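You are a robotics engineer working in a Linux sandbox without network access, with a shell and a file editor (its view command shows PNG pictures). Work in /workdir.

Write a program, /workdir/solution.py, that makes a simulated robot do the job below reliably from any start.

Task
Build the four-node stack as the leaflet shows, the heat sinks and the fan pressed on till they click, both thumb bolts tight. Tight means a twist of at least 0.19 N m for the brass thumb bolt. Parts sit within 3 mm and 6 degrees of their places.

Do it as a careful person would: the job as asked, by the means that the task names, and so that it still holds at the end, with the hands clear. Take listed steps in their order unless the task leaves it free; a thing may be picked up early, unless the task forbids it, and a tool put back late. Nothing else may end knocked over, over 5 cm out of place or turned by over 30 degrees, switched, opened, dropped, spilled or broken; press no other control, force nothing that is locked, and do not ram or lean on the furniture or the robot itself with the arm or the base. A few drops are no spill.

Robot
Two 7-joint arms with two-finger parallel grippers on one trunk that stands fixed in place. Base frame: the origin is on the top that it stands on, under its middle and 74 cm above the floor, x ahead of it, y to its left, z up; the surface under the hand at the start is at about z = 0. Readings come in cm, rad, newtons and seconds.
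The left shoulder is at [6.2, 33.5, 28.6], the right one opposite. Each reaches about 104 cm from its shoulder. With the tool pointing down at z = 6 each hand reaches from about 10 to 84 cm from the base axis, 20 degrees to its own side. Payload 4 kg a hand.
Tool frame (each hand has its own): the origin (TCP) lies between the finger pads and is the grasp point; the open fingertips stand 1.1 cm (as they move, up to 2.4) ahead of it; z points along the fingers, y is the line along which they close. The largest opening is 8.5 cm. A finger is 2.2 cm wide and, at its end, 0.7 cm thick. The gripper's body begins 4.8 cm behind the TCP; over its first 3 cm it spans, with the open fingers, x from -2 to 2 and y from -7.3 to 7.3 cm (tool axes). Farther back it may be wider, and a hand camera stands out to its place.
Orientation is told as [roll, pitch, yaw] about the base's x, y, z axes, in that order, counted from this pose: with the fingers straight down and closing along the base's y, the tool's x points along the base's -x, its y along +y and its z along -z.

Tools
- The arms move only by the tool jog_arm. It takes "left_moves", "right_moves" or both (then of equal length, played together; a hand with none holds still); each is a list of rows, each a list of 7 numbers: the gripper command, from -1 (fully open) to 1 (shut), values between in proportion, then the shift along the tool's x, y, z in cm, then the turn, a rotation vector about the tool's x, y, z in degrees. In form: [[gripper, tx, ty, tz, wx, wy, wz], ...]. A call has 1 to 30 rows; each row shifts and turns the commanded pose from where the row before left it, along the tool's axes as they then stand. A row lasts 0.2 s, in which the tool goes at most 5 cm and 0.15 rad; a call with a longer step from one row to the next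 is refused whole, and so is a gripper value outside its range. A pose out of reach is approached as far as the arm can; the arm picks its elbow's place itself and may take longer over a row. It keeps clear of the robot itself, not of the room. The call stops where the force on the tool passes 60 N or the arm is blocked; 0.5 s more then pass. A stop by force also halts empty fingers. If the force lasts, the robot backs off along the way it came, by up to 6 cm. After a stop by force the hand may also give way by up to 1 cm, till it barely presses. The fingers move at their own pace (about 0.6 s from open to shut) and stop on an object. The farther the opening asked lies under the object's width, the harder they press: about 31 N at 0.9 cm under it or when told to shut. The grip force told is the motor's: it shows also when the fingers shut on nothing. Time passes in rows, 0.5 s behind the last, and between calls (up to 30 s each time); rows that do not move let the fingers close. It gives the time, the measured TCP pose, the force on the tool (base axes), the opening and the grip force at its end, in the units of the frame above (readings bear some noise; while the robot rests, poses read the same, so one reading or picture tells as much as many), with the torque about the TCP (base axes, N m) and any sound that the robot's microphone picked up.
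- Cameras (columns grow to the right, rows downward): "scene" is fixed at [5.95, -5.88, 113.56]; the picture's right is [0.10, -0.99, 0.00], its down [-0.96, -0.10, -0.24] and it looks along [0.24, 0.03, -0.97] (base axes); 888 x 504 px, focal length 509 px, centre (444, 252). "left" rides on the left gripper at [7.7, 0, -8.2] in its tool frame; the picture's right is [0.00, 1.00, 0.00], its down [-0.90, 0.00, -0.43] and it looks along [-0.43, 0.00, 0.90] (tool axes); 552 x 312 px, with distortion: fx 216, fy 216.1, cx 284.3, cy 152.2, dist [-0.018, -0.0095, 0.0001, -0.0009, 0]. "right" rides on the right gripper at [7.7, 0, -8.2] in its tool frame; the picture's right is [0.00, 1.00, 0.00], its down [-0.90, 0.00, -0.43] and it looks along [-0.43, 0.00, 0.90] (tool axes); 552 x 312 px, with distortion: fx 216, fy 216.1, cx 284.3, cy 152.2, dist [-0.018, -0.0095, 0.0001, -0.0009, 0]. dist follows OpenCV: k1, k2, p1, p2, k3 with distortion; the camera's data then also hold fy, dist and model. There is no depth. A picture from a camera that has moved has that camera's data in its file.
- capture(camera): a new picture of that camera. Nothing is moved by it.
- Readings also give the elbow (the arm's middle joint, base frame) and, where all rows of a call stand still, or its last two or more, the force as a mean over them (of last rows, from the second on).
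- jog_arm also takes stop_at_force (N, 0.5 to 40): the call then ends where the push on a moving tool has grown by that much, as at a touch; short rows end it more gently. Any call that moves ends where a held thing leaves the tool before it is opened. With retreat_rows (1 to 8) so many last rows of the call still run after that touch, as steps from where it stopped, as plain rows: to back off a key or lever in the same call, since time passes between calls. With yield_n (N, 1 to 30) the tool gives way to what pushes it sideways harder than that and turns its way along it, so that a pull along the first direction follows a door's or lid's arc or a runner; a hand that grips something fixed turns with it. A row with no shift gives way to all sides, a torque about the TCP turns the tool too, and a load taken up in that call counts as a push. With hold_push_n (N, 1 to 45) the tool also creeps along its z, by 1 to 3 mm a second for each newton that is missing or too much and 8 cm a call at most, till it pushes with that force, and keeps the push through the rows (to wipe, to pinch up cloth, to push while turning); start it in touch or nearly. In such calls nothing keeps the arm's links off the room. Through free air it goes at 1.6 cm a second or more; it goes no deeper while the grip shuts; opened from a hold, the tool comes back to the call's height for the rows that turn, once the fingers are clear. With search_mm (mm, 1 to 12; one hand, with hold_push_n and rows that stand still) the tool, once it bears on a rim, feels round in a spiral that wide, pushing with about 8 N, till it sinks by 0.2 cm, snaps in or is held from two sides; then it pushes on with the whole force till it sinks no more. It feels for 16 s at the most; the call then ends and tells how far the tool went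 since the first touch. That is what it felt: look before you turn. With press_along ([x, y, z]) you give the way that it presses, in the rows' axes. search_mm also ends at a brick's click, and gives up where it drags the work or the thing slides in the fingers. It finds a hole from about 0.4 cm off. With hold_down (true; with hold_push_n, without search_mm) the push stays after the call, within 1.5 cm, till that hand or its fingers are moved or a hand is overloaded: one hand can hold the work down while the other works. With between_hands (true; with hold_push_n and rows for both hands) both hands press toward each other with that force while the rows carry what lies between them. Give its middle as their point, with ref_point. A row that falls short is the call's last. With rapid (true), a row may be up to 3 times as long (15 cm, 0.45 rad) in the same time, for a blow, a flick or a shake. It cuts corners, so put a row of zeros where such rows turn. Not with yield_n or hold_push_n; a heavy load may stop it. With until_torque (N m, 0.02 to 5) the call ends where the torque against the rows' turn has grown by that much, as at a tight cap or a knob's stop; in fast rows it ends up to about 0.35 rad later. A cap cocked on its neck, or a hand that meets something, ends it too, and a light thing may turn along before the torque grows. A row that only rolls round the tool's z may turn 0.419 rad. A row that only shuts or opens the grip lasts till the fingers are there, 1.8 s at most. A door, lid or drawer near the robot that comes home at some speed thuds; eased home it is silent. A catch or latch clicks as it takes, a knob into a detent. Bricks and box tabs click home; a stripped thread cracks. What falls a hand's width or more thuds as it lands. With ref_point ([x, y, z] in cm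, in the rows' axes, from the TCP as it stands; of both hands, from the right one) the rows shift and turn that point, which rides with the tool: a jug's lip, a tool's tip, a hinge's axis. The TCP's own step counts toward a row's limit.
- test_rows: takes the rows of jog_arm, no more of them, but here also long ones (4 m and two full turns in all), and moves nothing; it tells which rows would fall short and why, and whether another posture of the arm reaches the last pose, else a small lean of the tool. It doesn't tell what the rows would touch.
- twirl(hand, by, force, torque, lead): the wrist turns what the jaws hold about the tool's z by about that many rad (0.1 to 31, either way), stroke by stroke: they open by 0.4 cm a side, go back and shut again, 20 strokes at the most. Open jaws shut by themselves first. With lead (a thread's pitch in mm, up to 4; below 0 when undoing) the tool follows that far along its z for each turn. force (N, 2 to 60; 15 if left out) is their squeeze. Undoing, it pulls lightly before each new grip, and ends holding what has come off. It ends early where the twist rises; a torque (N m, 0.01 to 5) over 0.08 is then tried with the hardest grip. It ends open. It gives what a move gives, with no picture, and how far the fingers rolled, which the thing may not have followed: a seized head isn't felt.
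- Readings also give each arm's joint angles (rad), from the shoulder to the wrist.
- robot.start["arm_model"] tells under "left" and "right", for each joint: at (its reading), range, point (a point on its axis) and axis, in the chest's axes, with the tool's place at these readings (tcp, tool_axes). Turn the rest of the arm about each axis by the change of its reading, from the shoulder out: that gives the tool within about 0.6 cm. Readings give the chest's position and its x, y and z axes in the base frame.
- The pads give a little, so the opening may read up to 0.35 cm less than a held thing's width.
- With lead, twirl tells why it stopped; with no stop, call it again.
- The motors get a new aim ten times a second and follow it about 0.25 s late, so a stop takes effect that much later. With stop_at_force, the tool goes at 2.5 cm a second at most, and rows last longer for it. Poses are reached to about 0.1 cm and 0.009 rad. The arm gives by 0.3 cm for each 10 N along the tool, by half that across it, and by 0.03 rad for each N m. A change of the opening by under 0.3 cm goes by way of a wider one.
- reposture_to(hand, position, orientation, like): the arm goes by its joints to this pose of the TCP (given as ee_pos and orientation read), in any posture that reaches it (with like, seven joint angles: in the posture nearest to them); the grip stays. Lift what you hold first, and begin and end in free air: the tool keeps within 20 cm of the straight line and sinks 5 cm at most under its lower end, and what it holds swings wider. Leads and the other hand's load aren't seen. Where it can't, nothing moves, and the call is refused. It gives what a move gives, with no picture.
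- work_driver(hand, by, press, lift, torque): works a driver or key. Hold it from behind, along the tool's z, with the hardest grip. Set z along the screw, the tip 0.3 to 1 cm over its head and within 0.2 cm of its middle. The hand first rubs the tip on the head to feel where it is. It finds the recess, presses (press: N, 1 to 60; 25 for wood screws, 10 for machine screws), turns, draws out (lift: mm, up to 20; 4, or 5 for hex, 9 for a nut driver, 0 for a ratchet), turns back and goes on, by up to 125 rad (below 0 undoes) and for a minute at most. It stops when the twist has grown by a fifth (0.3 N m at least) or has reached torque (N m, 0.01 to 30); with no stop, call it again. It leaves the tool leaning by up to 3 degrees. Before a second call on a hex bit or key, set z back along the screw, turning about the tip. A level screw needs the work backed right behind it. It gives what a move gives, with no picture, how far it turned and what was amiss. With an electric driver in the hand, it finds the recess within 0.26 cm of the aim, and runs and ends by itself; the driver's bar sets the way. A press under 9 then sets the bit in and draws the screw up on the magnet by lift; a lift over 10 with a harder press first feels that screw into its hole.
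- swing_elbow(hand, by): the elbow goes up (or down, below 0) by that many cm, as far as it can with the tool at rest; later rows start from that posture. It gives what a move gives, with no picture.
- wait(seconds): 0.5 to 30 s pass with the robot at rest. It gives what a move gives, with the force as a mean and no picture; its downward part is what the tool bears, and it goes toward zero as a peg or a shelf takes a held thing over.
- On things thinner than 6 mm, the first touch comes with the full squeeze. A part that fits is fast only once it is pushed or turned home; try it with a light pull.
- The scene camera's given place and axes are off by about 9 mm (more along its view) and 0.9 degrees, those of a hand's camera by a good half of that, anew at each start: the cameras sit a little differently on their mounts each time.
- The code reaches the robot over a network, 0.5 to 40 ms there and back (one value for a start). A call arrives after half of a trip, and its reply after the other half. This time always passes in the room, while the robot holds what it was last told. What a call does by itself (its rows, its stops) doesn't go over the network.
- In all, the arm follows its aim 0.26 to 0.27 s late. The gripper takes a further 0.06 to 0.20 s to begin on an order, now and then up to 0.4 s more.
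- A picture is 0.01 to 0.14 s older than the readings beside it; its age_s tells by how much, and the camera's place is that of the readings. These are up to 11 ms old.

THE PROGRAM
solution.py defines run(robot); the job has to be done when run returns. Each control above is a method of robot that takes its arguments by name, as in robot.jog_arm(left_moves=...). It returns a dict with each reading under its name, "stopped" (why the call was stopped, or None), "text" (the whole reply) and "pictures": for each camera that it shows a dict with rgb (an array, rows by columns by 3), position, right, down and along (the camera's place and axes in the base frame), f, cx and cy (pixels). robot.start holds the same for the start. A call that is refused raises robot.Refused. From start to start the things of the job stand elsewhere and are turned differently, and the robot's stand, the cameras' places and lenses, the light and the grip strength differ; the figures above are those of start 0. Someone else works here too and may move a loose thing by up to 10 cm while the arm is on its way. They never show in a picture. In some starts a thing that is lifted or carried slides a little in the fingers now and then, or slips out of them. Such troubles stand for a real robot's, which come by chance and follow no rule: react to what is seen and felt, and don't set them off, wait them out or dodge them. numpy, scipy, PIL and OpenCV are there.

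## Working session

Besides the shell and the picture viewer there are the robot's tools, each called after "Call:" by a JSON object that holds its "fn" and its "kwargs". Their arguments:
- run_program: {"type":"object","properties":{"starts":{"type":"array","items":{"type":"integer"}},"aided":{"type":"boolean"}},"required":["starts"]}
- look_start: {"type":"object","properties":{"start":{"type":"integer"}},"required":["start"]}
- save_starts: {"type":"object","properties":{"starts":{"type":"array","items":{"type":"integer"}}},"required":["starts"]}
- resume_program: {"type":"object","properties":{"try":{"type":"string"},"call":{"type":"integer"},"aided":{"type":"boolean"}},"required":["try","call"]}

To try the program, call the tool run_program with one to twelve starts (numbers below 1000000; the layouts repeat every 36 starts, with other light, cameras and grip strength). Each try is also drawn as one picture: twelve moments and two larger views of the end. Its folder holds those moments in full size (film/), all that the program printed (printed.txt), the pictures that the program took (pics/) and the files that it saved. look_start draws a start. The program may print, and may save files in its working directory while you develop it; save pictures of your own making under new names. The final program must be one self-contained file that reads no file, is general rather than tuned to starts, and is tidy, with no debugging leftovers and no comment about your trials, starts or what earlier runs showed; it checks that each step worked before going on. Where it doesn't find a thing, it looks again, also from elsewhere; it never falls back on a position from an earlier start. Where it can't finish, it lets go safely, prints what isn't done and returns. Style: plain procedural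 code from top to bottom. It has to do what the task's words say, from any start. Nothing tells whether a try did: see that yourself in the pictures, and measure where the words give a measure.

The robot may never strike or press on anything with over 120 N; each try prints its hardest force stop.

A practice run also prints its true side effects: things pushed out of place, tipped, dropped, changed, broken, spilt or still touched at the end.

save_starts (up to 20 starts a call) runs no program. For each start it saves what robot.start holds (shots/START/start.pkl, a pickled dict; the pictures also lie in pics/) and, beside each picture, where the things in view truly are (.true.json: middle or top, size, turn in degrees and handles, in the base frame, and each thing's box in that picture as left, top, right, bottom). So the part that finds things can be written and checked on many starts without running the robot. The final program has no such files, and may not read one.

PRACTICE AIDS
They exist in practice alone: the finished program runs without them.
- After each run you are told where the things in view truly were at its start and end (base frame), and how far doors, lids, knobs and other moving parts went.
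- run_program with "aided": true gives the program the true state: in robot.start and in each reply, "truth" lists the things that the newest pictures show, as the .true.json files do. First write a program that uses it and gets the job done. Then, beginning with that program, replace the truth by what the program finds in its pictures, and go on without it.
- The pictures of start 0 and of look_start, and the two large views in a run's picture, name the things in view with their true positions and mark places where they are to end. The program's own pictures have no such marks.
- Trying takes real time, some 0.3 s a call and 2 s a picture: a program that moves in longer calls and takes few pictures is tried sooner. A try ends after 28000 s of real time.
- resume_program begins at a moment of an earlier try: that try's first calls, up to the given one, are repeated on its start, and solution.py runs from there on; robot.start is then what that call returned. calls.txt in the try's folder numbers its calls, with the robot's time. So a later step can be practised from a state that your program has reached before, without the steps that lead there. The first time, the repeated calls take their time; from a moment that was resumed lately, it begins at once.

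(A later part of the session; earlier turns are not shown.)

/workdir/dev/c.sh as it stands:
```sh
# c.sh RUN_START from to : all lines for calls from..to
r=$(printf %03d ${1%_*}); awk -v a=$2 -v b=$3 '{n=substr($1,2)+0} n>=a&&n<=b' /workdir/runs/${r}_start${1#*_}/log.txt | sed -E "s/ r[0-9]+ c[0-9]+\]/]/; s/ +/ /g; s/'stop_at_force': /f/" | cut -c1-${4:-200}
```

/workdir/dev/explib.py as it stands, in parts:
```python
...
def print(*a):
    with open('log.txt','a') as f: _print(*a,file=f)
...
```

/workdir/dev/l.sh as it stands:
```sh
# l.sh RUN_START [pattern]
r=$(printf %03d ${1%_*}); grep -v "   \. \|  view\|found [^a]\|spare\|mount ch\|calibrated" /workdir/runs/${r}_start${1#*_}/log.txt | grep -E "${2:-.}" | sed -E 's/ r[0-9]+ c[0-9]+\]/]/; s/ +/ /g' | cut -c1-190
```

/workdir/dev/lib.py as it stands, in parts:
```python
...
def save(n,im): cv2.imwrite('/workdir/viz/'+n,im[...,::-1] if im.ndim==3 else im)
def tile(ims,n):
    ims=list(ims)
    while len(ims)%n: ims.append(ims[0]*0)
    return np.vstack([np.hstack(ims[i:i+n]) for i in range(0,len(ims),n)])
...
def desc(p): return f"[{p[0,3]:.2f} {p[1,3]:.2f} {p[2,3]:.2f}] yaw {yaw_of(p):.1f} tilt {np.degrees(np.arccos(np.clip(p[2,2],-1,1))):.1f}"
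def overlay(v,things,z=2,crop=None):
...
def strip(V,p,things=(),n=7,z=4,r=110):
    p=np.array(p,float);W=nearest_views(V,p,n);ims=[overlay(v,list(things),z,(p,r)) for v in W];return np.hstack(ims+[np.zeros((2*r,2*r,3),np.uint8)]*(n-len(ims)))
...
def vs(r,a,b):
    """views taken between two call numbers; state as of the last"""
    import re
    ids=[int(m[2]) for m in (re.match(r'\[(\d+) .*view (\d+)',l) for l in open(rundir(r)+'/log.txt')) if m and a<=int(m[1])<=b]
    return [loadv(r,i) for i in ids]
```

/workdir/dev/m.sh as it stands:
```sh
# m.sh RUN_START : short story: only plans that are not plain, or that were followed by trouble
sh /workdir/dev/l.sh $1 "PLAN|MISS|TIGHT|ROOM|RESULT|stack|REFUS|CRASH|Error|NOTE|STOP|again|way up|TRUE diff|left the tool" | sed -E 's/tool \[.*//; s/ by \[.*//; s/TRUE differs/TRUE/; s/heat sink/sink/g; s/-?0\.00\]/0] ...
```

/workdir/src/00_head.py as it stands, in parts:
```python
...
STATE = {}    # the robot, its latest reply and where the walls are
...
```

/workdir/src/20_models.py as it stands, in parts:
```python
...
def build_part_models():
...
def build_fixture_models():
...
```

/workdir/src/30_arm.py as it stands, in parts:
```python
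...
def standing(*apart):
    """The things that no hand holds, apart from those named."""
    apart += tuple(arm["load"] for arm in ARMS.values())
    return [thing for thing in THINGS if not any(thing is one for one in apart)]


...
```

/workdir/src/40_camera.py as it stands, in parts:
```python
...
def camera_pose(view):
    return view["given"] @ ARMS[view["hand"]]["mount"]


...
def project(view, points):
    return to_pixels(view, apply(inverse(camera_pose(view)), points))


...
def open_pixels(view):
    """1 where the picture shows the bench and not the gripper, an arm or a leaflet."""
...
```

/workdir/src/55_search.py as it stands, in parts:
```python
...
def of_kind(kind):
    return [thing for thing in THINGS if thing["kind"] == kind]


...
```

```bash
cd /workdir; sh dev/m.sh 23_64 135 | head -60; echo; sh dev/m.sh 23_62 135 | head -70
```

```text
[59] TRUE drive [45.7, -27.8, 1.6] 4.0 0
[65]   ag drive 13 0.29 [45.58 -27.78 0.50] y4
[65] ROOM 4.03 30 None
[65] NOTE shove 13.51 [-8.35 -1.47 0. ]
[79] TRUE base [16.0, -18.7, 1.0] -158.0 0
[85] stack 0.56 [22.51 -16.74 0] y-152 [15.96 -18.63 0] y-157
[85] PLAN blue deck seat left 0.6 [40.39 16.46 0] y-92 
[89] TRUE red deck [44.9, -3.5, 1.7] -24.0 0
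[94] NOTE DROP blue deck [38.65 6.19 7.66] y-110 tilt 0.2
[98] MISS
[107]   ag blue deck 13 0.12 [39.83 6.89 2.71] y-103 tilt 20.2
[116]   ag blue deck 27 0.13 [40.11 6.85 2.71] y-102 tilt 20.2
[125]   ag blue deck 8 0.12 [40.12 7.65 3.32] y73 tilt 176.8
[125] PLAN blue deck detour board right 2.5 [40.23 -18.21 1.10] y41 tilt 0.3 to [30.93 12.74 0] y74 
[144] TRUE board [30.9, 12.7, 0.8] 74.0 0
[150]   ag board 13 0.26 [30.83 12.67 0] y73
[150] PLAN blue deck detour board right 3.3 [25.75 -44.53 1.57] y-90 tilt 0.4 to [47.16 11.55 0] y6 
[160] NOTE DROP board [45.68 -5.05 13.66] y-42 tilt 4.3
[167] TRUE board [48.5, -5.0, 1.8] -17.0 14
[173]   ag board 13 0.12 [48.48 -4.95 0] y-17
[182]   ag board 27 0.12 [48.46 -4.94 0] y-17
[192]   ag board 8 0.09 [47.00 -4.53 3.28] y-16 tilt 160.5
[192] PLAN blue deck detour board right 4.1 [35.73 -51.86 0.87] y-129 tilt 12.8 to [45.18 12.33 0] y28 
[209] TRUE board [47.7, 15.3, 2.7] 43.0 29
[215]   ag board 13 0.18 [47.45 15.18 2.19] y-136 tilt 153.1
[215] PLAN blue deck detour board left 13.1 [47.45 15.18 2.19] y-136 tilt 153.1 to [30.62 -16.67 3.75] y24 tilt 62.0 
[234] TRUE board [34.1, -15.4, 1.0] -156.0 177
[240]   ag board 13 0.42 [34.03 -15.41 1.85] y-156 tilt 177.6
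[240] PLAN blue deck detour board left 17.8 [34.03 -15.41 1.85] y-156 tilt 177.6 to [40.76 16.01 3.75] y-142 tilt 62.0 
[259] TRUE board [42.0, 15.1, 2.9] -161.0 32
[265]   ag board 13 0.31 [41.79 15.46 2.15] y-161 tilt 32.7
[265] PLAN blue deck detour board right 3.5 [41.79 15.46 2.15] y-161 tilt 32.7 to [42.37 19.00 0] y-159 
[276] NOTE DROP board [41.96 18.34 4.66] y-159 tilt 4.4
[283] TRUE board [43.6, 19.4, 1.0] -150.0 4
[289]   ag board 13 0.34 [43.58 19.43 0.10] y-150 tilt 3.8
[289] NOTE survey for blue deck 30
[339] NOTE survey for blue deck 35.12
[392] NOTE survey for blue deck 9.18
[444] PLAN blue deck look right 5.5 [40.61 8.16 1.84] y-23 tilt 14.2 to [43.42 7.14 1.84] y-23 tilt 14.2 
[453]   ag blue deck 13 0.24 [40.22 9.30 1.94] y-113 tilt 11.1
[453] PLAN blue deck push right 5.8 [40.22 9.30 1.94] y-113 tilt 11.1 to [42.81 7.80 1.94] y-113 tilt 11.1 
[460] TRUE blue deck [40.4, 9.6, 3.2] -113.0 15
[467] TRUE board [44.3, 20.1, 0.8] -142.0 0
[473]   ag blue deck 13 0.09 [42.10 9.81 3.35] y-98 tilt 178.1
[482]   ag blue deck 27 0.08 [42.24 9.40 4.54] y80 tilt 165.2
[491]   ag blue deck 8 0.08 [43.88 9.66 3.40] y82 tilt 180.0
[493] RESULT ['fit the blue deck', 'fit the board', 'fit the drive', 'fit the sink', 'fit the green deck', 'fit the board', 'fit the dr

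[55] ROOM 4.0 30 None
[114] PLAN sink seat right 1.9 [35.46 -43.94 0] y53 
[125] NOTE DROP sink [36.65 -29.38 5.98] y65 tilt 0.5
[129] MISS
[138] TRUE sink [36.7, -29.4, 1.3] -117.0 0
[138]   ag sink 13 0.31 [36.76 -29.42 0.57] y62 tilt 2.5
[144] way up sink 3.11 0.0
[181] PLAN board seat right 1.2 [44.01 -39.65 -0.03] y104 tilt 0.2 
[192] NOTE DROP board [43.99 -39.69 5.89] y104 tilt 0.2
[196] MISS
[199] TRUE board [43.8, -39.8, 0.8] 113.0 0
[205]   ag board 13 0.33 [43.86 -39.77 -0.11] y112 tilt 0.6
[205] PLAN board seat left 1.4 [30.21 -26.54 1.34] y-6 tilt 13.5 
[215] NOTE DROP board [28.49 -22.82 8.16] y28 tilt 12.2
[219] MISS
[222] TRUE board [28.7, -22.9, 2.4] 28.0 0
[229]   ag board 13 0.26 [28.74 -22.88 1.60] y27 tilt 0.1
[326] PLAN drive detour right 6.1 [69.57 -34.45 0] y110 to [46.64 19.54 0] y-158 
[348] TRUE drive [46.7, 19.6, 1.1] 21.0 0
[354]   ag drive 13 0.24 [46.71 19.69 0] y21
[437] PLAN drive detour right 7.2 [61.98 -30.53 0] y171 to [37.53 12.02 0] y157 
[453] TRUE drive [65.8, -23.5, 1.4] -100.0 180
[459]   ag drive 13 0.14 [51.60 -21.40 1.84] y98 tilt 29.9
[468]   ag drive 27 0.3 [65.70 -23.45 0.14] y80 tilt 2.2
[474] way up drive -2.14e-05 2.14e-05
[474] NOTE survey for drive 30
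[524] NOTE survey for drive 30
[577] PLAN drive look right 7.1 [19.15 -7.24 11.62] y90 tilt 78.9 to [37.37 18.72 0] y104 
[593]   ag drive 13 0.14 [15.15 -11.43 0] y88
[602]   ag drive 27 0.12 [17.19 -8.03 7.75] y87 tilt 7.9
[611]   ag drive 8 0.06 [23.01 -14.91 3.97] y-3 tilt 20.0
[611] NOTE survey for drive 30
[663] PLAN drive look left 8.8 [27.80 -7.81 2.78] y82 tilt 26.1 to [40.00 13.56 0] y147 
[672]   ag drive 13 0.07 [16.49 -7.67 9.44] y91 tilt 25.7
[681]   ag drive 27 0.21 [16.51 -7.63 9.44] y90 tilt 25.7
[690]   ag drive 8 0.12 [16.55 -7.33 3.34] y87 tilt 10.8
[692] RESULT ['fit the drive', 'fit the sink', 'fit the roof', 'fit the fan', 'fit the bolt', 'fit the bolt', 'tighten a bolt', 'tighte
```

```bash
cd /workdir && sh dev/m.sh 23_59 120 | tail -n +1 | awk '!/PLAN.*seat/' | tail -42; echo; sh dev/m.sh 23_66 120 | awk '!/PLAN.*seat/'| tail -40
```

```text
[505] PLAN sink detour left 9.5 [63.01 -30.27 1.10] y169 tilt 90.0 to [25.89 27.02 0] y-130 
[515] MISS
[527]   ag sink 13 0.34 [62.97 -30.25 1.10] y169 tilt 90.0
[534] way up sink 0.0 0.0
[534] PLAN sink detour right 10.8 [62.97 -30.25 1.10] y169 tilt 90.0 to [22.78 23.41 0] y-80 
[541] MISS
[555]   ag sink 13 0.41 [62.94 -30.26 1.10] y170 tilt 90.0
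[563] way up sink 0.23 0.0
[563] PLAN sink push left 8.5 [50.79 -39.73 0] y178 to [41.93 -38.16 0] y178 
[582] TRUE sink [41.2, -38.9, 0.7] 5.0 0
[590]   ag sink 13 0.39 [41.19 -38.87 0] y4
[600] NOTE DROP sink [23.68 1.64 14.90] y-65 tilt 0.5
[604] MISS
[607] TRUE sink [23.7, 1.8, 9.0] -85.0 0
[613]   ag sink 13 0.27 [23.64 1.85 8.24] y94 tilt 3.4
[622]   ag sink 27 0.29 [23.63 1.86 8.24] y93 tilt 3.4
[628] way up sink 5.73 0.0
[694] NOTE survey for drive 30
[746] PLAN drive look right 1.4 [66.17 -27.82 0] y179 
[757]   ag drive 13 0.25 [66.18 -27.87 -0.10] y-179 tilt 1.5
[764] way up drive 0.06 -0.06
[782] TRUE drive [29.2, 3.0, 11.2] 114.0 0
[782] PLAN sink detour right 11.7 [62.94 -30.26 1.10] y170 tilt 90.0 to [29.88 29.89 0] y-140 
[789] MISS
[798]   ag sink 13 0.44 [62.98 -30.27 1.10] y170 tilt 90.0
[806] way up sink 0.0 0.0
[806] PLAN sink detour left 14.0 [62.98 -30.27 1.10] y170 tilt 90.0 to [38.31 24.58 0] y-122 
[815] MISS
[829]   ag sink 13 0.48 [62.98 -30.27 1.10] y170 tilt 90.0
[836] way up sink -0.34 0.0
[836] PLAN sink detour left 17.6 [63.20 -28.99 1.10] y-9 tilt 90.0 to [45.37 28.20 1.10] y-19 tilt 90.0 
[856] TRUE sink [45.2, 27.6, 1.1] 159.0 90
[862]   ag sink 13 0.44 [45.39 28.15 1.12] y-20 tilt 90.1
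[868] way up sink 2.75 -0.30
[868] PLAN sink detour right 7.3 [45.39 28.15 1.12] y-20 tilt 90.1 to [48.10 14.92 0] y-178 
[889] TRUE sink [48.2, 14.9, 0.7] 1.0 0
[896]   ag sink 13 0.45 [48.08 14.95 0] y-178
[902] way up sink 4.77 0.0
[961] NOTE survey for fan 30
[1011] NOTE survey for fan 30
[1063] NOTE survey for fan 30
[1118] RESULT ['fit the fan', 'fit the bolt', 'fit the bolt', 'tighten a bolt', 'tighten a bolt']

[676]   ag drive 13 0.15 [39.22 -2.04 2.08] y-28 tilt 176.9
[685]   ag drive 27 0.24 [39.24 -2.07 2.08] y-27 tilt 176.9
[692] way up drive 0.20 -0.20
[692] PLAN drive detour left 17.4 [39.24 -2.07 2.08] y-27 tilt 176.9 to [45.04 17.13 0.55] y20 tilt 90.0 
[701] MISS
[705] TRUE base [26.9, -1.1, 1.0] -96.0 0
[705] TRUE blue deck [27.0, -1.1, 3.1] -96.0 0
[705] TRUE board [25.4, -0.9, 5.8] -96.0 0
[705] TRUE drive [30.9, -1.4, 5.6] -96.0 0
[705] TRUE green deck [27.0, -1.1, 5.9] -96.0 0
[705] TRUE board [25.4, -0.9, 8.6] -96.0 0
[705] TRUE drive [30.9, -1.5, 2.8] -96.0 0
[705] TRUE yellow deck [27.0, -1.1, 8.7] -96.0 0
[705] TRUE board [25.3, -0.9, 11.4] -96.0 0
[705] TRUE drive [30.9, -1.5, 8.4] -97.0 0
[705] TRUE red deck [27.0, -1.1, 11.5] -96.0 0
[705] TRUE board [25.3, -1.0, 3.0] -96.0 0
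[705] TRUE drive [36.7, -3.7, 1.1] -16.0 180
[705] TRUE roof [44.6, 0.2, 0.6] 164.0 0
[705] TRUE sink [25.5, 0.2, 3.2] 84.0 0
[711]   ag drive 13 0.08 [52.69 -6.07 3.52] y82 tilt 45.4
[720]   ag drive 27 0.09 [17.96 -4.76 0] y159
[730]   ag drive 8 0.08 [20.65 -3.92 0] y85
[730] NOTE survey for drive 30
[783] PLAN drive look left 1.7 [52.43 -2.03 0.43] y83 tilt 3.4 
[793]   ag drive 13 0.07 [52.50 -0.45 1.08] y83 tilt 22.0
[802]   ag drive 27 0.1 [33.88 -11.72 12.54] y179 tilt 45.9
[811]   ag drive 8 0.08 [21.87 3.23 9.83] y97 tilt 8.7
[811] PLAN drive look left 1.9 [52.28 30.24 0] y85 
[821]   ag drive 13 0.1 [52.28 29.78 0] y86
[830]   ag drive 27 0.09 [46.24 -18.38 0.50] y-1
[841]   ag drive 8 0.05 [52.41 30.98 0] y85
[841] NOTE survey for drive 30
[892] NOTE survey for drive 30
[944] PLAN drive look left 1.9 [52.15 28.86 0] y84 
[953]   ag drive 13 0.1 [52.27 30.38 0] y86
[962]   ag drive 27 0.09 [46.26 -18.37 0.50] y-0
[973]   ag drive 8 0.08 [47.17 -25.20 0.97] y0 tilt 34.6
[973] NOTE survey for drive 7.07
[1026] RESULT ['fit the drive', 'fit the sink', 'fit the roof', 'fit the fan', 'fit the bolt', 'fit the bolt', 'tighten 
```

```bash
cd /workdir && sh dev/m.sh 23_43 120 | head -75; echo; sh dev/m.sh 23_51 120 | grep -A7 -E "DROP (bolt|fan|roof|.* deck)" | head -40
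```

```text
[54] ROOM 4.0 30 None
[71] PLAN board seat left 0.7 [38.00 1.19 0.84] y-171 tilt 11.4 
[81] NOTE DROP board [29.29 -0.36 7.39] y-76 tilt 5.0
[85] MISS
[88] TRUE board [30.8, -6.9, 3.1] 25.0 36
[94]   ag board 13 0.26 [30.28 -7.15 2.53] y25 tilt 36.0
[94] PLAN board seat left 1.6 [15.33 -23.78 1.59] y-24 tilt 0.2 
[111] TRUE board [32.3, -6.2, 1.9] 30.0 13
[111] PLAN drive seat right 1.1 [46.68 -17.69 0.50] y176 
[123] NOTE DROP drive [23.89 0.18 8.92] y-11 tilt 0.2
[127] MISS
[130] TRUE drive [24.0, 0.1, 2.8] 169.0 0
[136]   ag drive 13 0.09 [21.73 -14.07 3.34] y14 tilt 31.2
[145]   ag drive 27 0.07 [24.33 1.60 2.67] y168 tilt 49.8
[154]   ag drive 8 0.09 [24.30 1.65 2.67] y169 tilt 49.8
[154] PLAN drive seat right 1.1 [47.15 -9.65 0.50] y176 
[163] NOTE DROP drive [23.98 0.15 7.20] y-10 tilt 0.2
[167] MISS
[170] TRUE drive [24.0, 0.5, 5.0] 169.0 0
[176]   ag drive 13 0.11 [23.98 0.52 3.88] y169 tilt 1.3
[185]   ag drive 27 0.15 [23.88 -0.05 1.74] y169 tilt 14.1
[194]   ag drive 8 0.15 [23.97 0.51 3.88] y168 tilt 1.3
[201] way up drive 0.43 -0.43
[235] stack 0.15 [23.19 -3.71 1.40] y-11 [23.16 -3.70 1.40] y-11
[235] MISS
[238] TRUE drive [43.7, 30.7, 1.1] 65.0 0
[244]   ag drive 13 0.17 [43.56 30.68 0.26] y65 tilt 6.8
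[253]   ag drive 27 0.19 [43.58 30.69 0] y65
[262]   ag drive 8 0.16 [43.61 30.67 0] y65
[268] way up drive 0.20 -0.20
[301] stack 0.16 [23.16 -3.70 1.40] y-11 [23.15 -3.70 1.40] y-11
[301] MISS
[304] TRUE drive [43.5, 31.1, 1.1] 102.0 0
[310]   ag drive 13 0.16 [43.54 31.12 0.01] y101 tilt 0.1
[319]   ag drive 27 0.23 [43.51 31.11 0] y102
[326] way up drive 0.31 -0.31
[359] stack 0.17 [23.15 -3.70 1.40] y-11 [23.15 -3.71 1.40] y-11
[359] MISS
[362] TRUE drive [36.4, 30.6, 1.1] 173.0 0
[368]   ag drive 13 0.22 [36.34 30.64 0] y172
[368] PLAN drive seat right 1.0 [36.34 30.64 0] y172 
[383] NOTE DROP drive [23.85 0.22 6.76] y-11 tilt 0.3
[387] MISS
[390] TRUE drive [25.6, 5.8, 0.6] -32.0 90
[396]   ag drive 13 0.31 [24.94 4.75 0.71] y148 tilt 95.3
[402] way up drive -0.53 0.53
[433] stack 0.14 [23.15 -3.71 1.40] y-11 [23.15 -3.66 1.40] y-11
[433] MISS
[436] TRUE drive [31.3, 24.2, 1.1] 143.0 0
[442]   ag drive 13 0.25 [31.26 24.25 0] y143
[442] PLAN drive seat right 1.0 [31.26 24.25 0] y143 
[455] NOTE DROP drive [23.89 0.21 6.63] y-11 tilt 0.2
[459] MISS
[462] TRUE drive [25.8, 6.3, 0.6] -30.0 90
[462] TRUE drive [23.6, 5.4, 1.2] -30.0 132
[468]   ag drive 13 0.04 [23.70 0.89 6.50] y-11 tilt 6.1
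[477]   ag drive 27 0.07 [46.46 -7.17 1.11] y-4 tilt 41.9
[486]   ag drive 8 0.02 [52.33 -10.62 0] y86
[522] stack 0.16 [23.15 -3.66 1.40] y-11 [23.17 -3.70 1.40] y-11
[522] MISS
[525] TRUE drive [47.2, 31.2, 1.1] 45.0 0
[531]   ag drive 13 0.23 [47.18 31.14 0] y44
[538] way up drive 0.29 -0.29
[538] NOTE survey for drive 0.80
[590] PLAN drive look left 2.0 [23.93 -0.11 1.60] y169 tilt 3.2 
[599]   ag drive 13 0.21 [24.00 -0.08 1.60] y169 tilt 3.2
[608]   ag drive 27 0.29 [23.94 -0.07 1.60] y168 tilt 3.2
[615] way up drive 0.0 0.0
[655] PLAN board seat right 1.3 [62.69 -38.27 0.66] y117 tilt 14.0 
[669] TRUE board [32.2, -6.2, 1.9] 34.0 13
[669] TRUE red deck [42.9, 18.5, 1.7] -96.0 0
[669] TRUE roof [41.0, 2.1, 0.6] -97.0 0
[687] PLAN drive look left 0.8 [47.18 31.14 0] y44 
[691] TRUE drive [47.1, 31.2, 1.1] 46.0 0
[697]   ag drive 13 0.15 [47.08 31.16 0] y46

[382] NOTE DROP red deck [41.94 -23.13 7.05] y-87 tilt 0.1
[386] MISS
[395]   ag red deck 13 0.45 [41.96 -23.18 0] y-88
[432] PLAN drive detour right 8.8 [53.23 -81.19 0] y51 to [10.77 -68.85 0] y62 
[449] TRUE drive [10.8, -68.7, 1.1] 62.0 0
[455]   ag drive 13 0.18 [10.87 -68.66 0] y62
[479] PLAN sink detour right 5.8 [13.90 -81.09 0] y176 to [15.54 -62.39 0] y97 
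[494] TRUE sink [15.6, -62.5, 0.7] 97.0 0
--
[543] NOTE DROP fan [48.66 -24.01 11.24] y-17 tilt 1.3
[547] MISS
[556]   ag fan 13 0.56 [48.27 -18.03 0] y146
[572] PLAN bolt seat right 0.5 [58.25 -68.81 0.56] y0 tilt 1.0 
[580] NOTE DROP bolt [58.22 -68.94 7.29] y-0 tilt 1.0
[584] MISS
[593]   ag bolt 13 0.14 [62.14 -67.20 0.30] y6 tilt 86.0
[602]   ag bolt 27 0.17 [61.16 -67.34 1.70] y11 tilt 92.4
[615]   ag bolt 8 0.3 [62.16 -67.31 0.26] y5 tilt 85.9
[615] PLAN bolt seat right 0.5 [55.86 -73.45 0.52] y-0 tilt 0.3 
[634] NOTE survey for bolt 35.03
[684] NOTE survey for bolt 34.96
--
[871] NOTE DROP bolt [54.63 -80.95 29.55] y-159 tilt 96.9
[885]   ag bolt 13 0.32 [54.46 -81.74 0.34] y-158 tilt 86.4
[906] TIGHTEN right 150
[973] TIGHTEN right 150
[1048] RESULT []
```

```bash
cd /workdir && grep -E "fan|leaflet" runs/023_start59/log.txt | cut -c1-160 | head; cat > /tmp/b.py <<'E'
exec(open('/workdir/dev/lib.py').read())
build_part_models();build_fixture_models()
V=vs('23_59',0,56); print(STATE['side wall'],STATE['back wall'])
a=strip(V,[65.4,29.6,1],[],n=5,z=2,r=100)
V=vs('23_59',961,1011)
import copy
ims=[]
for v in V:
    px=project(v,np.array([65.4,29.6,1.]))
    if 0<px[0]<552 and 0<px[1]<312: ims.append(overlay(v,of_kind('leaflet'),2,(np.array([65.4,29.6,1.]),100)));print(v['id'],camera_pose(v)[:3,3],open_pixels(v)[int(px[1]),int(px[0])])
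V=vs('23_62',453,474)
b=strip(V,[65.8,-23.5,1.4],of_kind('leaflet'),n=5,z=2,r=100)
print(STATE['side wall'],STATE['back wall'],[desc(t['pose']) for t in of_kind('leaflet')])
save('a.png',np.vstack([a,tile((ims+[ims[0]*0]*5)[:5],5),b]))
E
python /tmp/b.py
```

```text
[56 78s r64 c6] found leaflet 0.25 [55.33 8.67 0.59] yaw 0.1 tilt 30.1
[56 78s r64 c6] found leaflet 0.12 [54.39 55.51 0.56] yaw -0.1 tilt 29.8
[56 78s r88 c15] found fan 0.09 [35.20 -32.96 0.00] yaw 83.5 tilt 0.0
[56 78s r88 c15] found fan 0.08 [28.48 -17.93 -0.00] yaw 61.7 tilt 0.0
[961 1977s r1633 c264] NOTE survey for fan 30
[1011 2040s r1683 c282] found fan 0.18 [65.31 29.63 -0.00] yaw 90.0 tilt 0.0
[1011 2040s r1683 c282] found fan 0.17 [65.31 29.63 -0.00] yaw -89.8 tilt 0.0
[1011 2040s r1683 c282] found fan 0.17 [65.31 29.69 0.03] yaw -89.4 tilt 1.9
[1011 2040s r1683 c282] found fan 0.15 [65.40 29.58 1.82] yaw 89.8 tilt 179.0
[1011 2040s r1683 c282] found fan 0.15 [65.31 29.64 2.00] yaw 90.0 tilt 180.0
-44.75 68
199 [38.18 13.09 30.02] 0
200 [50.5  38.37 29.04] 1
201 [52.   17.9  28.65] 0
204 [16.45  1.22 30.12] 0
-49.25 74.5 ['[54.83 -5.99 0.59] yaw 0.1 tilt 29.9', '[54.58 36.04 0.54] yaw 0.0 tilt 30.1']
```

View /workdir/viz/a.png

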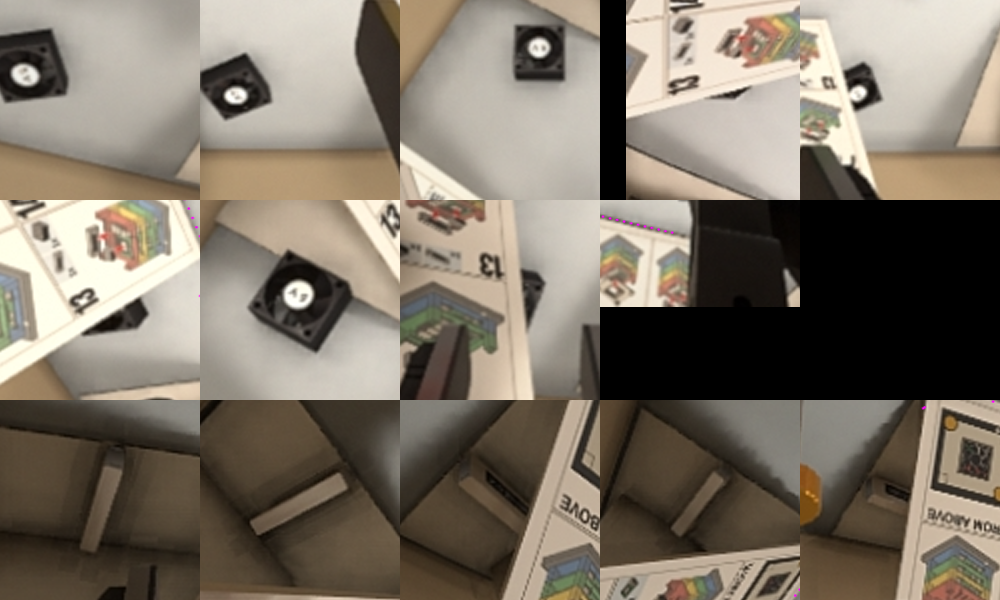

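```bash
cd /workdir && sh dev/c.sh 23_62 437 451 190; echo; sh dev/c.sh 23_59 505 516 200; echo; sh dev/c.sh 23_66 692 702 200
```

```text
[437 864s] view 76 left
[437 864s] after board 0.29 [-0.25 -0.27 -0. 0. 0. -0.41]
[437 864s] PLAN drive detour right 7.2 [61.98 -30.53 -0.00] yaw 171.3 tilt 0.0 to [37.53 12.02 0.00] yaw 157.6 tilt 0.0 tool [-2.07 0.48 3.71] yaw -19.4 tilt 165.1 3.1 
[438 864s] . jog_a r [ 30.26 -40.36 63.26] [ 6.9 24.4 179.3] F [-0.8 0.2 -0.1] o 3.1 
[439 866s] . repos l [43.58 16.42 43. ] [ 10.4 2.7 -149.3] F [-0.8 1.2 0.6] o 2.29 dq=0.02 
[440 868s] . repos l [30.25 40.38 63.26] [ 20.3 15.8 -109.2] F [ 0.6 0.6 -0.3] o 2.29 dq=0.01 
[441 870s] . repos r [ 60.93 -33.83 29.65] [ -6.5 -3.4 -169.3] F [ 0.2 -0.1 0.3] o 3.1 dq=0.03 
[442 874s] . repos r [ 63.49 -32.11 8.66] [ 11. 10.1 -28.4] F [-0.3 0.3 -0.4] o 3.1 dq=0.05 
[444 883s] view 77 right
[444 883s] last look drive 0.16 [-0.2 -1.4 -0. -0. -0. -0.56]
[445 883s] . jog_a r [ 64.04 -31.26 3.72] [ 11.4 10.1 -28.8] F [ 0.1 0.2 -0.3] o 3.1 {f6}
[446 886s] . jog_a r [ 64.02 -31.25 3.75] [ 11.4 9.6 -28.8] F [-0.4 0.9 -0.1] o 1.09 
[447 887s] . jog_a r [ 63.51 -32.03 8.62] [ 11.4 9.5 -28.8] F [ 1.1 0.2 -0.3] o 1.09 {f15}
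[448 889s] . repos r [ 63.75 -32.01 25.73] [ 12.6 7.8 -23. ] F [-0.1 -0.8 1.4] o 0.0 dq=0.06 stopped (right hand): the held thing left the tool; the commanded pose is now the measured one
[449 892s] . jog_a r [ 63.75 -32.01 25.68] [ 12.6 7.8 -23. ] F [-0.7 -0.5 0. ] o 1.59 
[450 893s] . jog_a r [ 63.4 -33.01 30.61] [ 12.6 7.7 -23. ] F [-0.2 0.8 0.1] o 1.59 {f15}
[451 896s] . repos r [ 59.92 -29.79 16.7 ] [ -0.2 -14.8 -20. ] F [ 0. -0.1 0.3] o 1.59 dq=0.02 

[505 1035s] view 99 right
[505 1035s] after drive 0.29 [ 0.23 -0.28 0. 0. -0. -0.2 ]
[505 1035s] PLAN heat sink detour left 9.5 [63.01 -30.27 1.10] yaw 169.5 tilt 90.0 to [25.89 27.02 0.00] yaw -130.3 tilt 0.0 tool [0.67 1.53 2.45] yaw 113.0 tilt 128.5 4.8 
[506 1035s] . jog_a l [30.25 40.35 63.26] [ 25.2 2. -77.5] F [0.4 0.2 0.1] o 4.81 stops so far: 1
[507 1038s] . repos r [38.13 -7.3 40.22] [ -5.8 -15.2 -67. ] F [0. 0.1 0.9] o 1.53 dq=0.01 stops so far: 1
[508 1041s] . repos r [ 31.34 -32.83 63.32] [ 18.9 17.4 -130.4] F [-0.1 -0.1 -0.5] o 1.53 dq=0.02 stops so far: 1
[509 1044s] . repos l [62.15 13.04 51.32] [ 26.3 23.1 -170.2] F [0.4 0.3 0.1] o 4.78 dq=0.06 stops so far: 1
[510 1048s] . repos l [ 62.67 -27.76 25.65] [ -2.4 44.8 104.4] F [ 0.3 -0.1 0. ] o 4.78 dq=0.03 stops so far: 1
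[511 1052s] . repos l [ 62.56 -27.95 7.91] [ -3. 44.7 104.3] F [-1.8 -2.8 3.8] o 4.78 dq=0.03 stops so far: 1
[513 1055s] view 100 left
[513 1055s] last look heat sink 0.17 [ 0.23 0. 0. 0. -0.01 -0. ]
[514 1055s] . jog_a l [ 62.5 -27.93 7.69] [ -3.2 44.6 104.4] F [-3.7 0.3 0. ] o 4.78 {f6} stops so far: 1 TOUCH
[515 1056s] . jog_a l [ 62.51 -27.95 7.72] [ -3.1 44.7 104.5] F [-3.2 -0.3 0.4] o 4.78 stops so far: 1
[515 1057s] MISS
[516 1057s] . repos l [ 62.63 -27.94 14.83] [-14.2 42.8 88.6] F [ 0.1 -0.2 -0.4] o 4.78 dq=0.05 stops so far: 1

[692 1505s] view 136 left
[692 1505s] way up drive 0.2078380824191786 -0.2078380824191765
[692 1505s] PLAN drive detour left 17.4 [39.24 -2.07 2.08] yaw -27.4 tilt 176.9 to [45.04 17.13 0.55] yaw 20.9 tilt 90.0 tool [0.33 -1.50 0.11] yaw -75.2 tilt 45.1 8.4 
[693 1505s] . jog_a l [42.44 0.62 9.07] [ 0.1 -49.9 -140.1] F [ 0.3 0.3 -0.1] o 8.4 
[694 1509s] . repos l [40.18 -0.79 7.09] [ 1.3 -42.3 -132.4] F [0.3 0.5 0.3] o 8.4 dq=0.01 
[696 1512s] view 137 left
[696 1512s] last look drive 0.39 [-0.11 0.65 -0.03 0.02 -0.06 -1.12]
[697 1512s] . jog_a l [40.26 -0.9 2.29] [ 0.8 -41.9 -130.8] F [0.5 1.3 5.9] o 8.52 {f6}
[698 1514s] . jog_a l [41.54 -0.73 3.04] [ 2.3 -41.6 -130.9] F [16.2 0.6 15.4] o 2.23 
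[699 1515s] . jog_a l [40.21 -0.82 7.11] [ 1.2 -42.1 -131.1] F [-0.5 0.6 -0.2] o 0.0 {f15}
[700 1518s] . jog_a l [40.21 -0.84 7.07] [ 1.1 -42.2 -131.1] F [-0.8 -0.1 0.2] o 7.47 
[701 1519s] . jog_a l [40.12 -0.79 12.04] [ 1.2 -42.1 -131.1] F [ 0.3 -0.7 -0.6] o 7.47 {f15}
[701 1522s] MISS
[702 1522s] . repos l [40.18 -0.82 19.17] [ 7.5 -41.6 -140.2] F [0.3 0.3 0.5] o 7.47 dq=0.02 
```

```bash
cd /workdir && sh dev/l.sh 23_43 "PLAN|MISS|after|support|down|stack|DROP|TRUE differs (green|yellow|red|blue)" | awk -F'[[ ]' '$2>=615' | sed -E 's/tool \[.*//; s/ by \[.*//' | cut -c1-120 | head -48
```

```text
[615 1378s] PLAN heat sink seat right 1.9 [61.92 -31.28 0.00] yaw 41.9 tilt 0.0 
[629 1405s] support blue deck 0.3 0.32 [-0.28 0.35 -0. 0. -0. 0.13]
[631 1409s] down [-0.45 -0.1 1.21]
[634 1413s] down [ 0.56 -0.32 0.71]
[637 1418s] PLAN green deck seat right 0.5 [24.89 15.51 0.00] yaw -119.6 tilt 0.0 
[648 1443s] support blue deck 0.27 0.18 [-0.22 0.9 -0. 0. -0. 0.12]
[650 1448s] down [ 0.41 -0.9 -0.26]
[655 1454s] after green deck 0.39 [ 0.11 0.14 -0. 0. 0. -0.12]
[655 1454s] PLAN board seat right 1.3 [62.69 -38.27 0.66] yaw 117.6 tilt 14.0 
[669 1482s] TRUE differs red deck [42.9, 18.5, 1.7] -96.0 0
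[669 1482s] support green deck 0.38 0.45 [ 0.43 0.38 -0. -0. 0. -0.05]
[671 1487s] down [ 0.85 -0.1 -0.34]
[676 1492s] after board 0.35 [-0.63 0.44 0. -0. 0. -0.17]
[687 1513s] PLAN drive look left 0.8 [47.18 31.14 -0.00] yaw 44.8 tilt 0.0 
[714 1583s] PLAN drive seat left 0.8 [47.08 31.15 -0.00] yaw 45.9 tilt 0.0 
[723 1601s] NOTE DROP drive [23.89 0.11 11.35] yaw -11.2 tilt 0.2
[727 1608s] MISS
[743 1644s] PLAN drive detour right 7.4 [25.29 1.05 2.63] yaw 169.0 tilt 21.9 to [33.02 27.63 0.00] yaw -146.5 tilt 0.0 
[750 1659s] MISS
[774 1730s] PLAN heat sink detour right 5.4 [48.22 -39.36 0.00] yaw 164.5 tilt 0.0 to [29.15 19.14 0.00] yaw -52.5 tilt 
[788 1762s] down [-0.3 0.58 -0.1 ]
[799 1780s] PLAN heat sink seat right 0.8 [29.72 19.69 -0.01] yaw -53.9 tilt 0.2 
[809 1798s] support green deck 0.34 0.65 [-0.3 1.38 -0. -0. 0. -0.01]
[811 1802s] down [ 0.39 -0.56 -0.12]
[814 1807s] PLAN yellow deck seat right 0.5 [20.05 34.08 -0.00] yaw -93.7 tilt 0.0 
[824 1827s] support green deck 0.24 0.15 [-0.17 1.57 0. 0. 0. -0.19]
[826 1832s] down [-0.46 0.15 -0.08]
[831 1838s] after yellow deck 0.3 [-0.41 0.85 -0. 0. 0. 0.08]
[831 1838s] PLAN board seat left 1.4 [19.80 -38.86 1.14] yaw 60.1 tilt 13.0 
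[845 1869s] support yellow deck 0.26 0.8 [-0.14 0.39 0. -0. 0. -0.16]
[847 1874s] down [-0.13 -0.26 0.44]
[852 1879s] after board 0.31 [-0.33 -0.5 0. 0. -0. 0.29]
[866 1908s] PLAN drive look right 6.8 [23.12 4.52 0.42] yaw 149.3 tilt 50.0 to [30.87 28.07 0.00] yaw 135.4 tilt 0.0 
[900 2018s] PLAN drive look right 7.2 [25.18 5.18 0.55] yaw 150.8 tilt 90.0 to [17.39 9.68 0.55] yaw 150.8 tilt 90.0 
[916 2073s] PLAN drive push right 7.1 [26.23 7.19 0.55] yaw -29.8 tilt 90.0 to [18.43 11.69 0.55] yaw -29.8 tilt 90.0 
[940 2154s] PLAN drive detour right 12.1 [18.36 12.06 0.55] yaw -29.5 tilt 90.0 to [27.34 23.93 0.55] yaw -27.2 tilt 90.
[950 2183s] down [0.28 0.21 0.1 ]
[967 2217s] PLAN drive detour right 7.7 [27.33 23.89 0.56] yaw -26.8 tilt 89.9 to [33.88 16.28 0.00] yaw 95.6 tilt 0.0 
[980 2253s] down [-0.48 0.08 5.59]
[1000 2293s] PLAN drive seat right 0.9 [33.77 16.50 -0.00] yaw 95.7 tilt 0.0 
[1012 2316s] support yellow deck 0.36 0.43 [-0.31 0.97 -0. 0. 0. -0.06]
[1014 2320s] down [-0.6 -0.03 0.03]
[1019 2326s] after drive 0.33 [-0.14 0.38 0. 0. -0. 0.24]
[1019 2326s] PLAN heat sink detour right 6.4 [58.16 -38.60 0.00] yaw 68.0 tilt 0.0 to [39.67 -32.33 0.00] yaw 49.1 tilt 
[1032 2357s] down [-0.77 0.31 3.15]
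[1043 2378s] PLAN heat sink seat right 0.9 [39.50 -32.34 0.00] yaw 49.2 tilt 0.0 
[1054 2408s] support yellow deck 0.35 0.55 [-0.64 1.11 -0. -0. 0. 0.1 ]
[1056 2412s] down [ 0.27 -0.08 0.18]
```

```bash
cd /workdir && sh dev/m.sh 23_43 130 | awk -F'[][]' '$2>=723 && $2<=775 || $2>=1056' | head -36
```

```text
[723] NOTE DROP drive [23.89 0.11 11.35] y-11 tilt 0.2
[727] MISS
[730] TRUE drive [24.0, 0.2, 5.6] -12.0 0
[736]   ag drive 13 0.25 [25.29 1.05 2.63] y169 tilt 21.9
[743] way up drive -0.02 0.02
[743] PLAN drive detour right 7.4 [25.29 1.05 2.63] y169 tilt 21.9 to [33.02 27.63 0] y-146 
[750] MISS
[759]   ag drive 13 0.18 [24.13 0.21 4.49] y167 tilt 2.6
[768]   ag drive 27 0.25 [23.98 0.34 4.40] y168 tilt 3.5
[774] way up drive 0.0 0.0
[774] PLAN sink detour right 5.4 [48.22 -39.36 0] y164 to [29.15 19.14 0] y-52 
[1059] PLAN red deck seat right 0.4 [43.44 18.08 0] y-92 
[1063] MISS
[1072]   ag red deck 13 0.43 [42.86 18.52 0] y-96
[1093] PLAN board seat left 1.9 [30.28 -7.15 2.53] y25 tilt 36.0 
[1101] MISS
[1110]   ag board 13 0.23 [31.98 -6.32 1.07] y33 tilt 13.3
[1110] PLAN board seat left 2.0 [31.98 -6.32 1.07] y33 tilt 13.3 
[1117] MISS
[1128]   ag board 13 0.2 [31.96 -6.32 1.07] y33 tilt 13.3
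[1128] PLAN board seat left 2.8 [31.96 -6.32 1.07] y33 tilt 13.3 
[1134] MISS
[1144]   ag board 13 0.23 [31.98 -6.33 1.07] y33 tilt 13.3
[1144] PLAN board seat left 4.3 [31.98 -6.33 1.07] y33 tilt 13.3 
[1151] MISS
[1162]   ag board 13 0.26 [31.98 -6.34 1.07] y33 tilt 13.3
[1162] PLAN board seat left 5.2 [31.98 -6.34 1.07] y33 tilt 13.3 
[1168] MISS
[1171] TRUE board [32.2, -6.3, 1.9] 33.0 13
[1178]   ag board 13 0.24 [31.97 -6.36 1.07] y33 tilt 13.3
[1178] PLAN board seat right 6.2 [31.97 -6.36 1.07] y33 tilt 13.3 
[1187] MISS
[1190] TRUE roof [41.0, 2.1, 0.5] -96.0 0
[1196]   ag board 13 0.23 [31.98 -6.29 0.98] y33 tilt 13.3
[1196] PLAN board seat left 8.0 [31.98 -6.29 0.98] y33 tilt 13.3 
[1205] MISS
```

```bash
cd /workdir && sh dev/c.sh 23_43 1110 1117 200; sh dev/c.sh 23_43 1131 1134 200;  sh dev/m.sh 23_43 130 | awk -F'[][]' '$2>=1205' | grep -v "TRUE" | head -40; sh dev/l.sh 23_43 "TRUE differs green" | head -2
```

```text
[1110 2519s] view 254 left
[1110 2519s] found again board 13 0.23 [31.98 -6.32 1.07] yaw 33.6 tilt 13.3 [32.21 -6.26 1.87]
[1110 2519s] PLAN board seat left 2.0 [31.98 -6.32 1.07] yaw 33.6 tilt 13.3 tool [3.17 0.05 2.56] yaw -180.0 tilt 170.0 6.0 
[1111 2519s] . jog_a l [ 33.78 -12.13 15.57] [ 0.2 -29.9 119.9] F [0.5 0.1 0.2] o 6.01 
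[1112 2530s] . repos l [35.39 -4.87 10.92] [ 5.6 22.1 34.7] F [-0.2 0.8 0.2] o 6.01 dq=0.06 
[1113 2536s] . repos l [35.34 -4.85 7.81] [ 5.7 22.2 34.8] F [-0.9 0.3 -0.6] o 6.01 dq=0.07 
[1115 2538s] view 255 left
[1115 2538s] last look board 0.28 [ 0.16 -0.07 0.04 -0.02 0.01 0.09]
[1116 2538s] . jog_a l [35.16 -4.56 3.75] [ 5.5 22.1 34.7] F [0.4 0.8 1.7] o 6.05 {f6} TOUCH
[1117 2541s] . jog_a l [35.14 -4.9 7.87] [ 5.6 22.1 34.7] F [-1. 1. 0.2] o 6.01 
[1117 2543s] MISS
[1132 2574s] view 259 left
[1132 2574s] last look board 0.25 [-0.24 -0.36 -0.02 -0.01 0. 0.03]
[1133 2574s] . jog_a l [35.14 -4.53 3.75] [ -5.2 -22.3 -145.6] F [-0.3 -0.2 -0.4] o 6.01 {f6} TOUCH
[1134 2577s] . jog_a l [35.27 -4.84 7.83] [ -5.3 -22.2 -145.6] F [-0.4 0.1 0. ] o 6.01 
[1134 2579s] MISS
[1205] MISS
[1216]   ag board 13 0.2 [31.98 -6.36 1.09] y32 tilt 12.6
[1216] PLAN board seat left 8.7 [31.98 -6.36 1.09] y32 tilt 12.6 
[1302] MISS
[1311]   ag board 13 0.45 [19.43 -14.57 1.56] y15 tilt 172.3
[1320]   ag board 27 0.41 [19.42 -14.56 1.56] y15 tilt 172.3
[1333]   ag board 8 0.4 [19.39 -14.53 1.68] y15 tilt 171.5
[1333] NOTE survey for board 30
[1386] NOTE survey for board 30
[1438] PLAN board look left 25.3 [19.41 -14.54 1.71] y16 tilt 172.2 to [42.60 20.44 1.66] y70 tilt 180.0 
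[1449]   ag board 13 0.37 [19.41 -14.55 1.71] y16 tilt 172.2
[1449] PLAN board detour left 25.1 [19.41 -14.55 1.71] y16 tilt 172.2 to [41.95 16.83 1.66] y81 tilt 180.0 
[1458] MISS
[1471]   ag board 13 0.05 [23.15 -18.69 1.70] y-156 tilt 19.1
[1481]   ag board 27 0.05 [23.21 -18.68 1.70] y-156 tilt 19.1
[1491]   ag board 8 0.09 [23.92 -16.37 2.05] y-71 tilt 178.8
[1491] NOTE survey for board 30
[1543] PLAN board look right 20.3 [24.02 -16.28 1.99] y-71 tilt 178.8 to [23.26 19.79 1.66] y-14 tilt 180.0 
[1553]   ag board 13 0.11 [23.87 -16.39 1.97] y-70 tilt 177.7
[1562]   ag board 27 0.11 [23.86 -16.38 1.97] y-68 tilt 177.7
[1572]   ag board 8 0.1 [23.89 -16.36 1.97] y-70 tilt 177.7
[1574] RESULT ['fit the board', 'fit the drive', 'fit the sink', 'fit the roof', 'fit the fan', 'fit the bolt', 'fit the bolt', 't
[1228 2805s] TRUE differs green deck [21.5, -0.7, 6.0] 20.0 5 by [-1.67 3. 0.1 ]
[1265 2849s] TRUE differs green deck [21.4, -0.6, 6.0] 20.0 5 by [-1.77 3.1 0.1 ]
```

```bash
cd /workdir && sh dev/c.sh 23_43 1216 1229 170 | grep -v "TRUE diff\|view\|found ag"; sh dev/c.sh 23_43 1449 1458 170 | grep -v "TRUE diff\|view\|found ag"; cat > /tmp/b.py <<'E'
exec(open('/workdir/dev/lib.py').read())
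build_part_models();build_fixture_models()
V=vs('23_43',1205,1221)
a=strip(V,[31,-6,2],[t for t in standing() if not t['seated']],n=4,z=2,r=140)
V=vs('23_43',1458,1491)
b=strip(V,[23.2,-18.2,.9],[],n=4,z=2,r=140)
V=vs('23_64',98,125)
c=strip(V,[40,8,3],[],n=4,z=1.5,r=140)
save('a.png',np.vstack([a,b,c]))
E
python /tmp/b.py
```

```text
[1216 2770s] PLAN board seat left 8.7 [31.98 -6.36 1.09] yaw 32.9 tilt 12.6 tool [3.10 0.05 2.67] yaw 180.0 tilt 148.0 6.0 
[1217 2770s] . jog_a l [33.83 -7.66 16.58] [ -0.2 -14.9 139.9] F [-0.2 -0.6 0.1] o 6.01 
[1218 2784s] . repos l [35.22 -4.8 20.04] [ 5.2 43.9 35.6] F [-0.1 -0.1 0.1] o 6.01 dq=0.04 
[1219 2791s] . repos l [35.23 -4.8 8.02] [ 5.2 44. 35.6] F [ 0.2 0.1 -1.1] o 6.01 dq=0.06 
[1221 2794s] last look board 0.2 [ 0.42 -0.14 0.1 -0.02 0.01 0.08]
[1222 2794s] . jog_a l [35.09 -4.48 3.01] [ 5.3 44. 36.1] F [0.8 0.8 1.2] o 6.01 {f6}
[1223 2796s] . jog_a l [35.11 -4.48 3.04] [ 5.3 43.9 36.1] F [-0.4 0.8 0.8] o 5.24 
[1224 2798s] . jog_a l [35.28 -4.76 8.18] [ 5.1 43.7 36. ] F [ 1.4 0.4 -1.7] o 5.24 {f15}
[1225 2801s] . repos l [35.29 -4.74 20.25] [-14.1 42.3 8.1] F [ 0.8 0.3 -0.9] o 5.24 dq=0.06 
[1226 2802s] . repos l [25.94 -5.96 18.25] [ -0.1 32.1 -11.5] F [ 0. 0.3 -0.1] o 5.24 dq=0.07 
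[1228 2805s] TRUE load board off(tool mm) [ 0.14 -0.06 -0.23] tilt 1 0
[1228 2805s] support red deck 0.03 0.3 [ 0.03 0.54 0. -0. 0. -0.78]
[1228 2805s] in hand 0.21 [ 0.01 0.25 0.2 -0.14 -0.23 0.09] 0.22 [-0.41 0.25 0.73 -0.43 0.27 -0.12] 
[1229 2805s] . jog_a l [25.84 -5.98 14.46] [ -0.4 32.7 -11.6] F [ 0. -1. 3.5] o 5.24 {f6}
[1449 3207s] PLAN board detour left 25.1 [19.41 -14.55 1.71] yaw 16.4 tilt 172.2 to [41.95 16.83 1.66] yaw 81.7 tilt 180.0 tool [2.20 0.18 -1.32] yaw 151.6 tilt 23.7 7.6 
[1450 3207s] . jog_a l [ 21.67 -14.59 15.94] [ 0.2 -14.9 180. ] F [ 0.6 0.2 -0.2] o 7.67 
[1451 3223s] . repos l [ 20.67 -13.13 26.03] [-21.4 -18.9 65.7] F [ 0. -0.9 -0.8] o 7.67 dq=0.01 
[1452 3227s] . repos l [ 20.66 -13.08 8.01] [-14.8 -24.6 47.8] F [-0.1 0.2 -0.8] o 7.67 dq=0.02 
[1454 3230s] last look board 0.37 [-0.18 0.11 -0.01 0.02 0.02 -0.18]
[1455 3230s] . jog_a l [ 21.37 -14.12 3.29] [-14.8 -24.6 48.3] F [ 0.5 -0.4 -0.2] o 7.67 {f6}
[1456 3232s] . jog_a l [ 21.37 -14.22 3.69] [-15.2 -24.5 48.4] F [-0.9 0.7 8.3] o 0.03 
[1457 3234s] . jog_a l [ 21.35 -14.21 3.71] [-15.2 -24.5 48.4] F [-0.4 -0.2 -0.8] o 7.62 
[1458 3236s] . jog_a l [ 20.58 -13.13 8.16] [-14.7 -24.3 48.2] F [-0.8 -0.1 0.1] o 7.62 
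[1458 3238s] MISS
```

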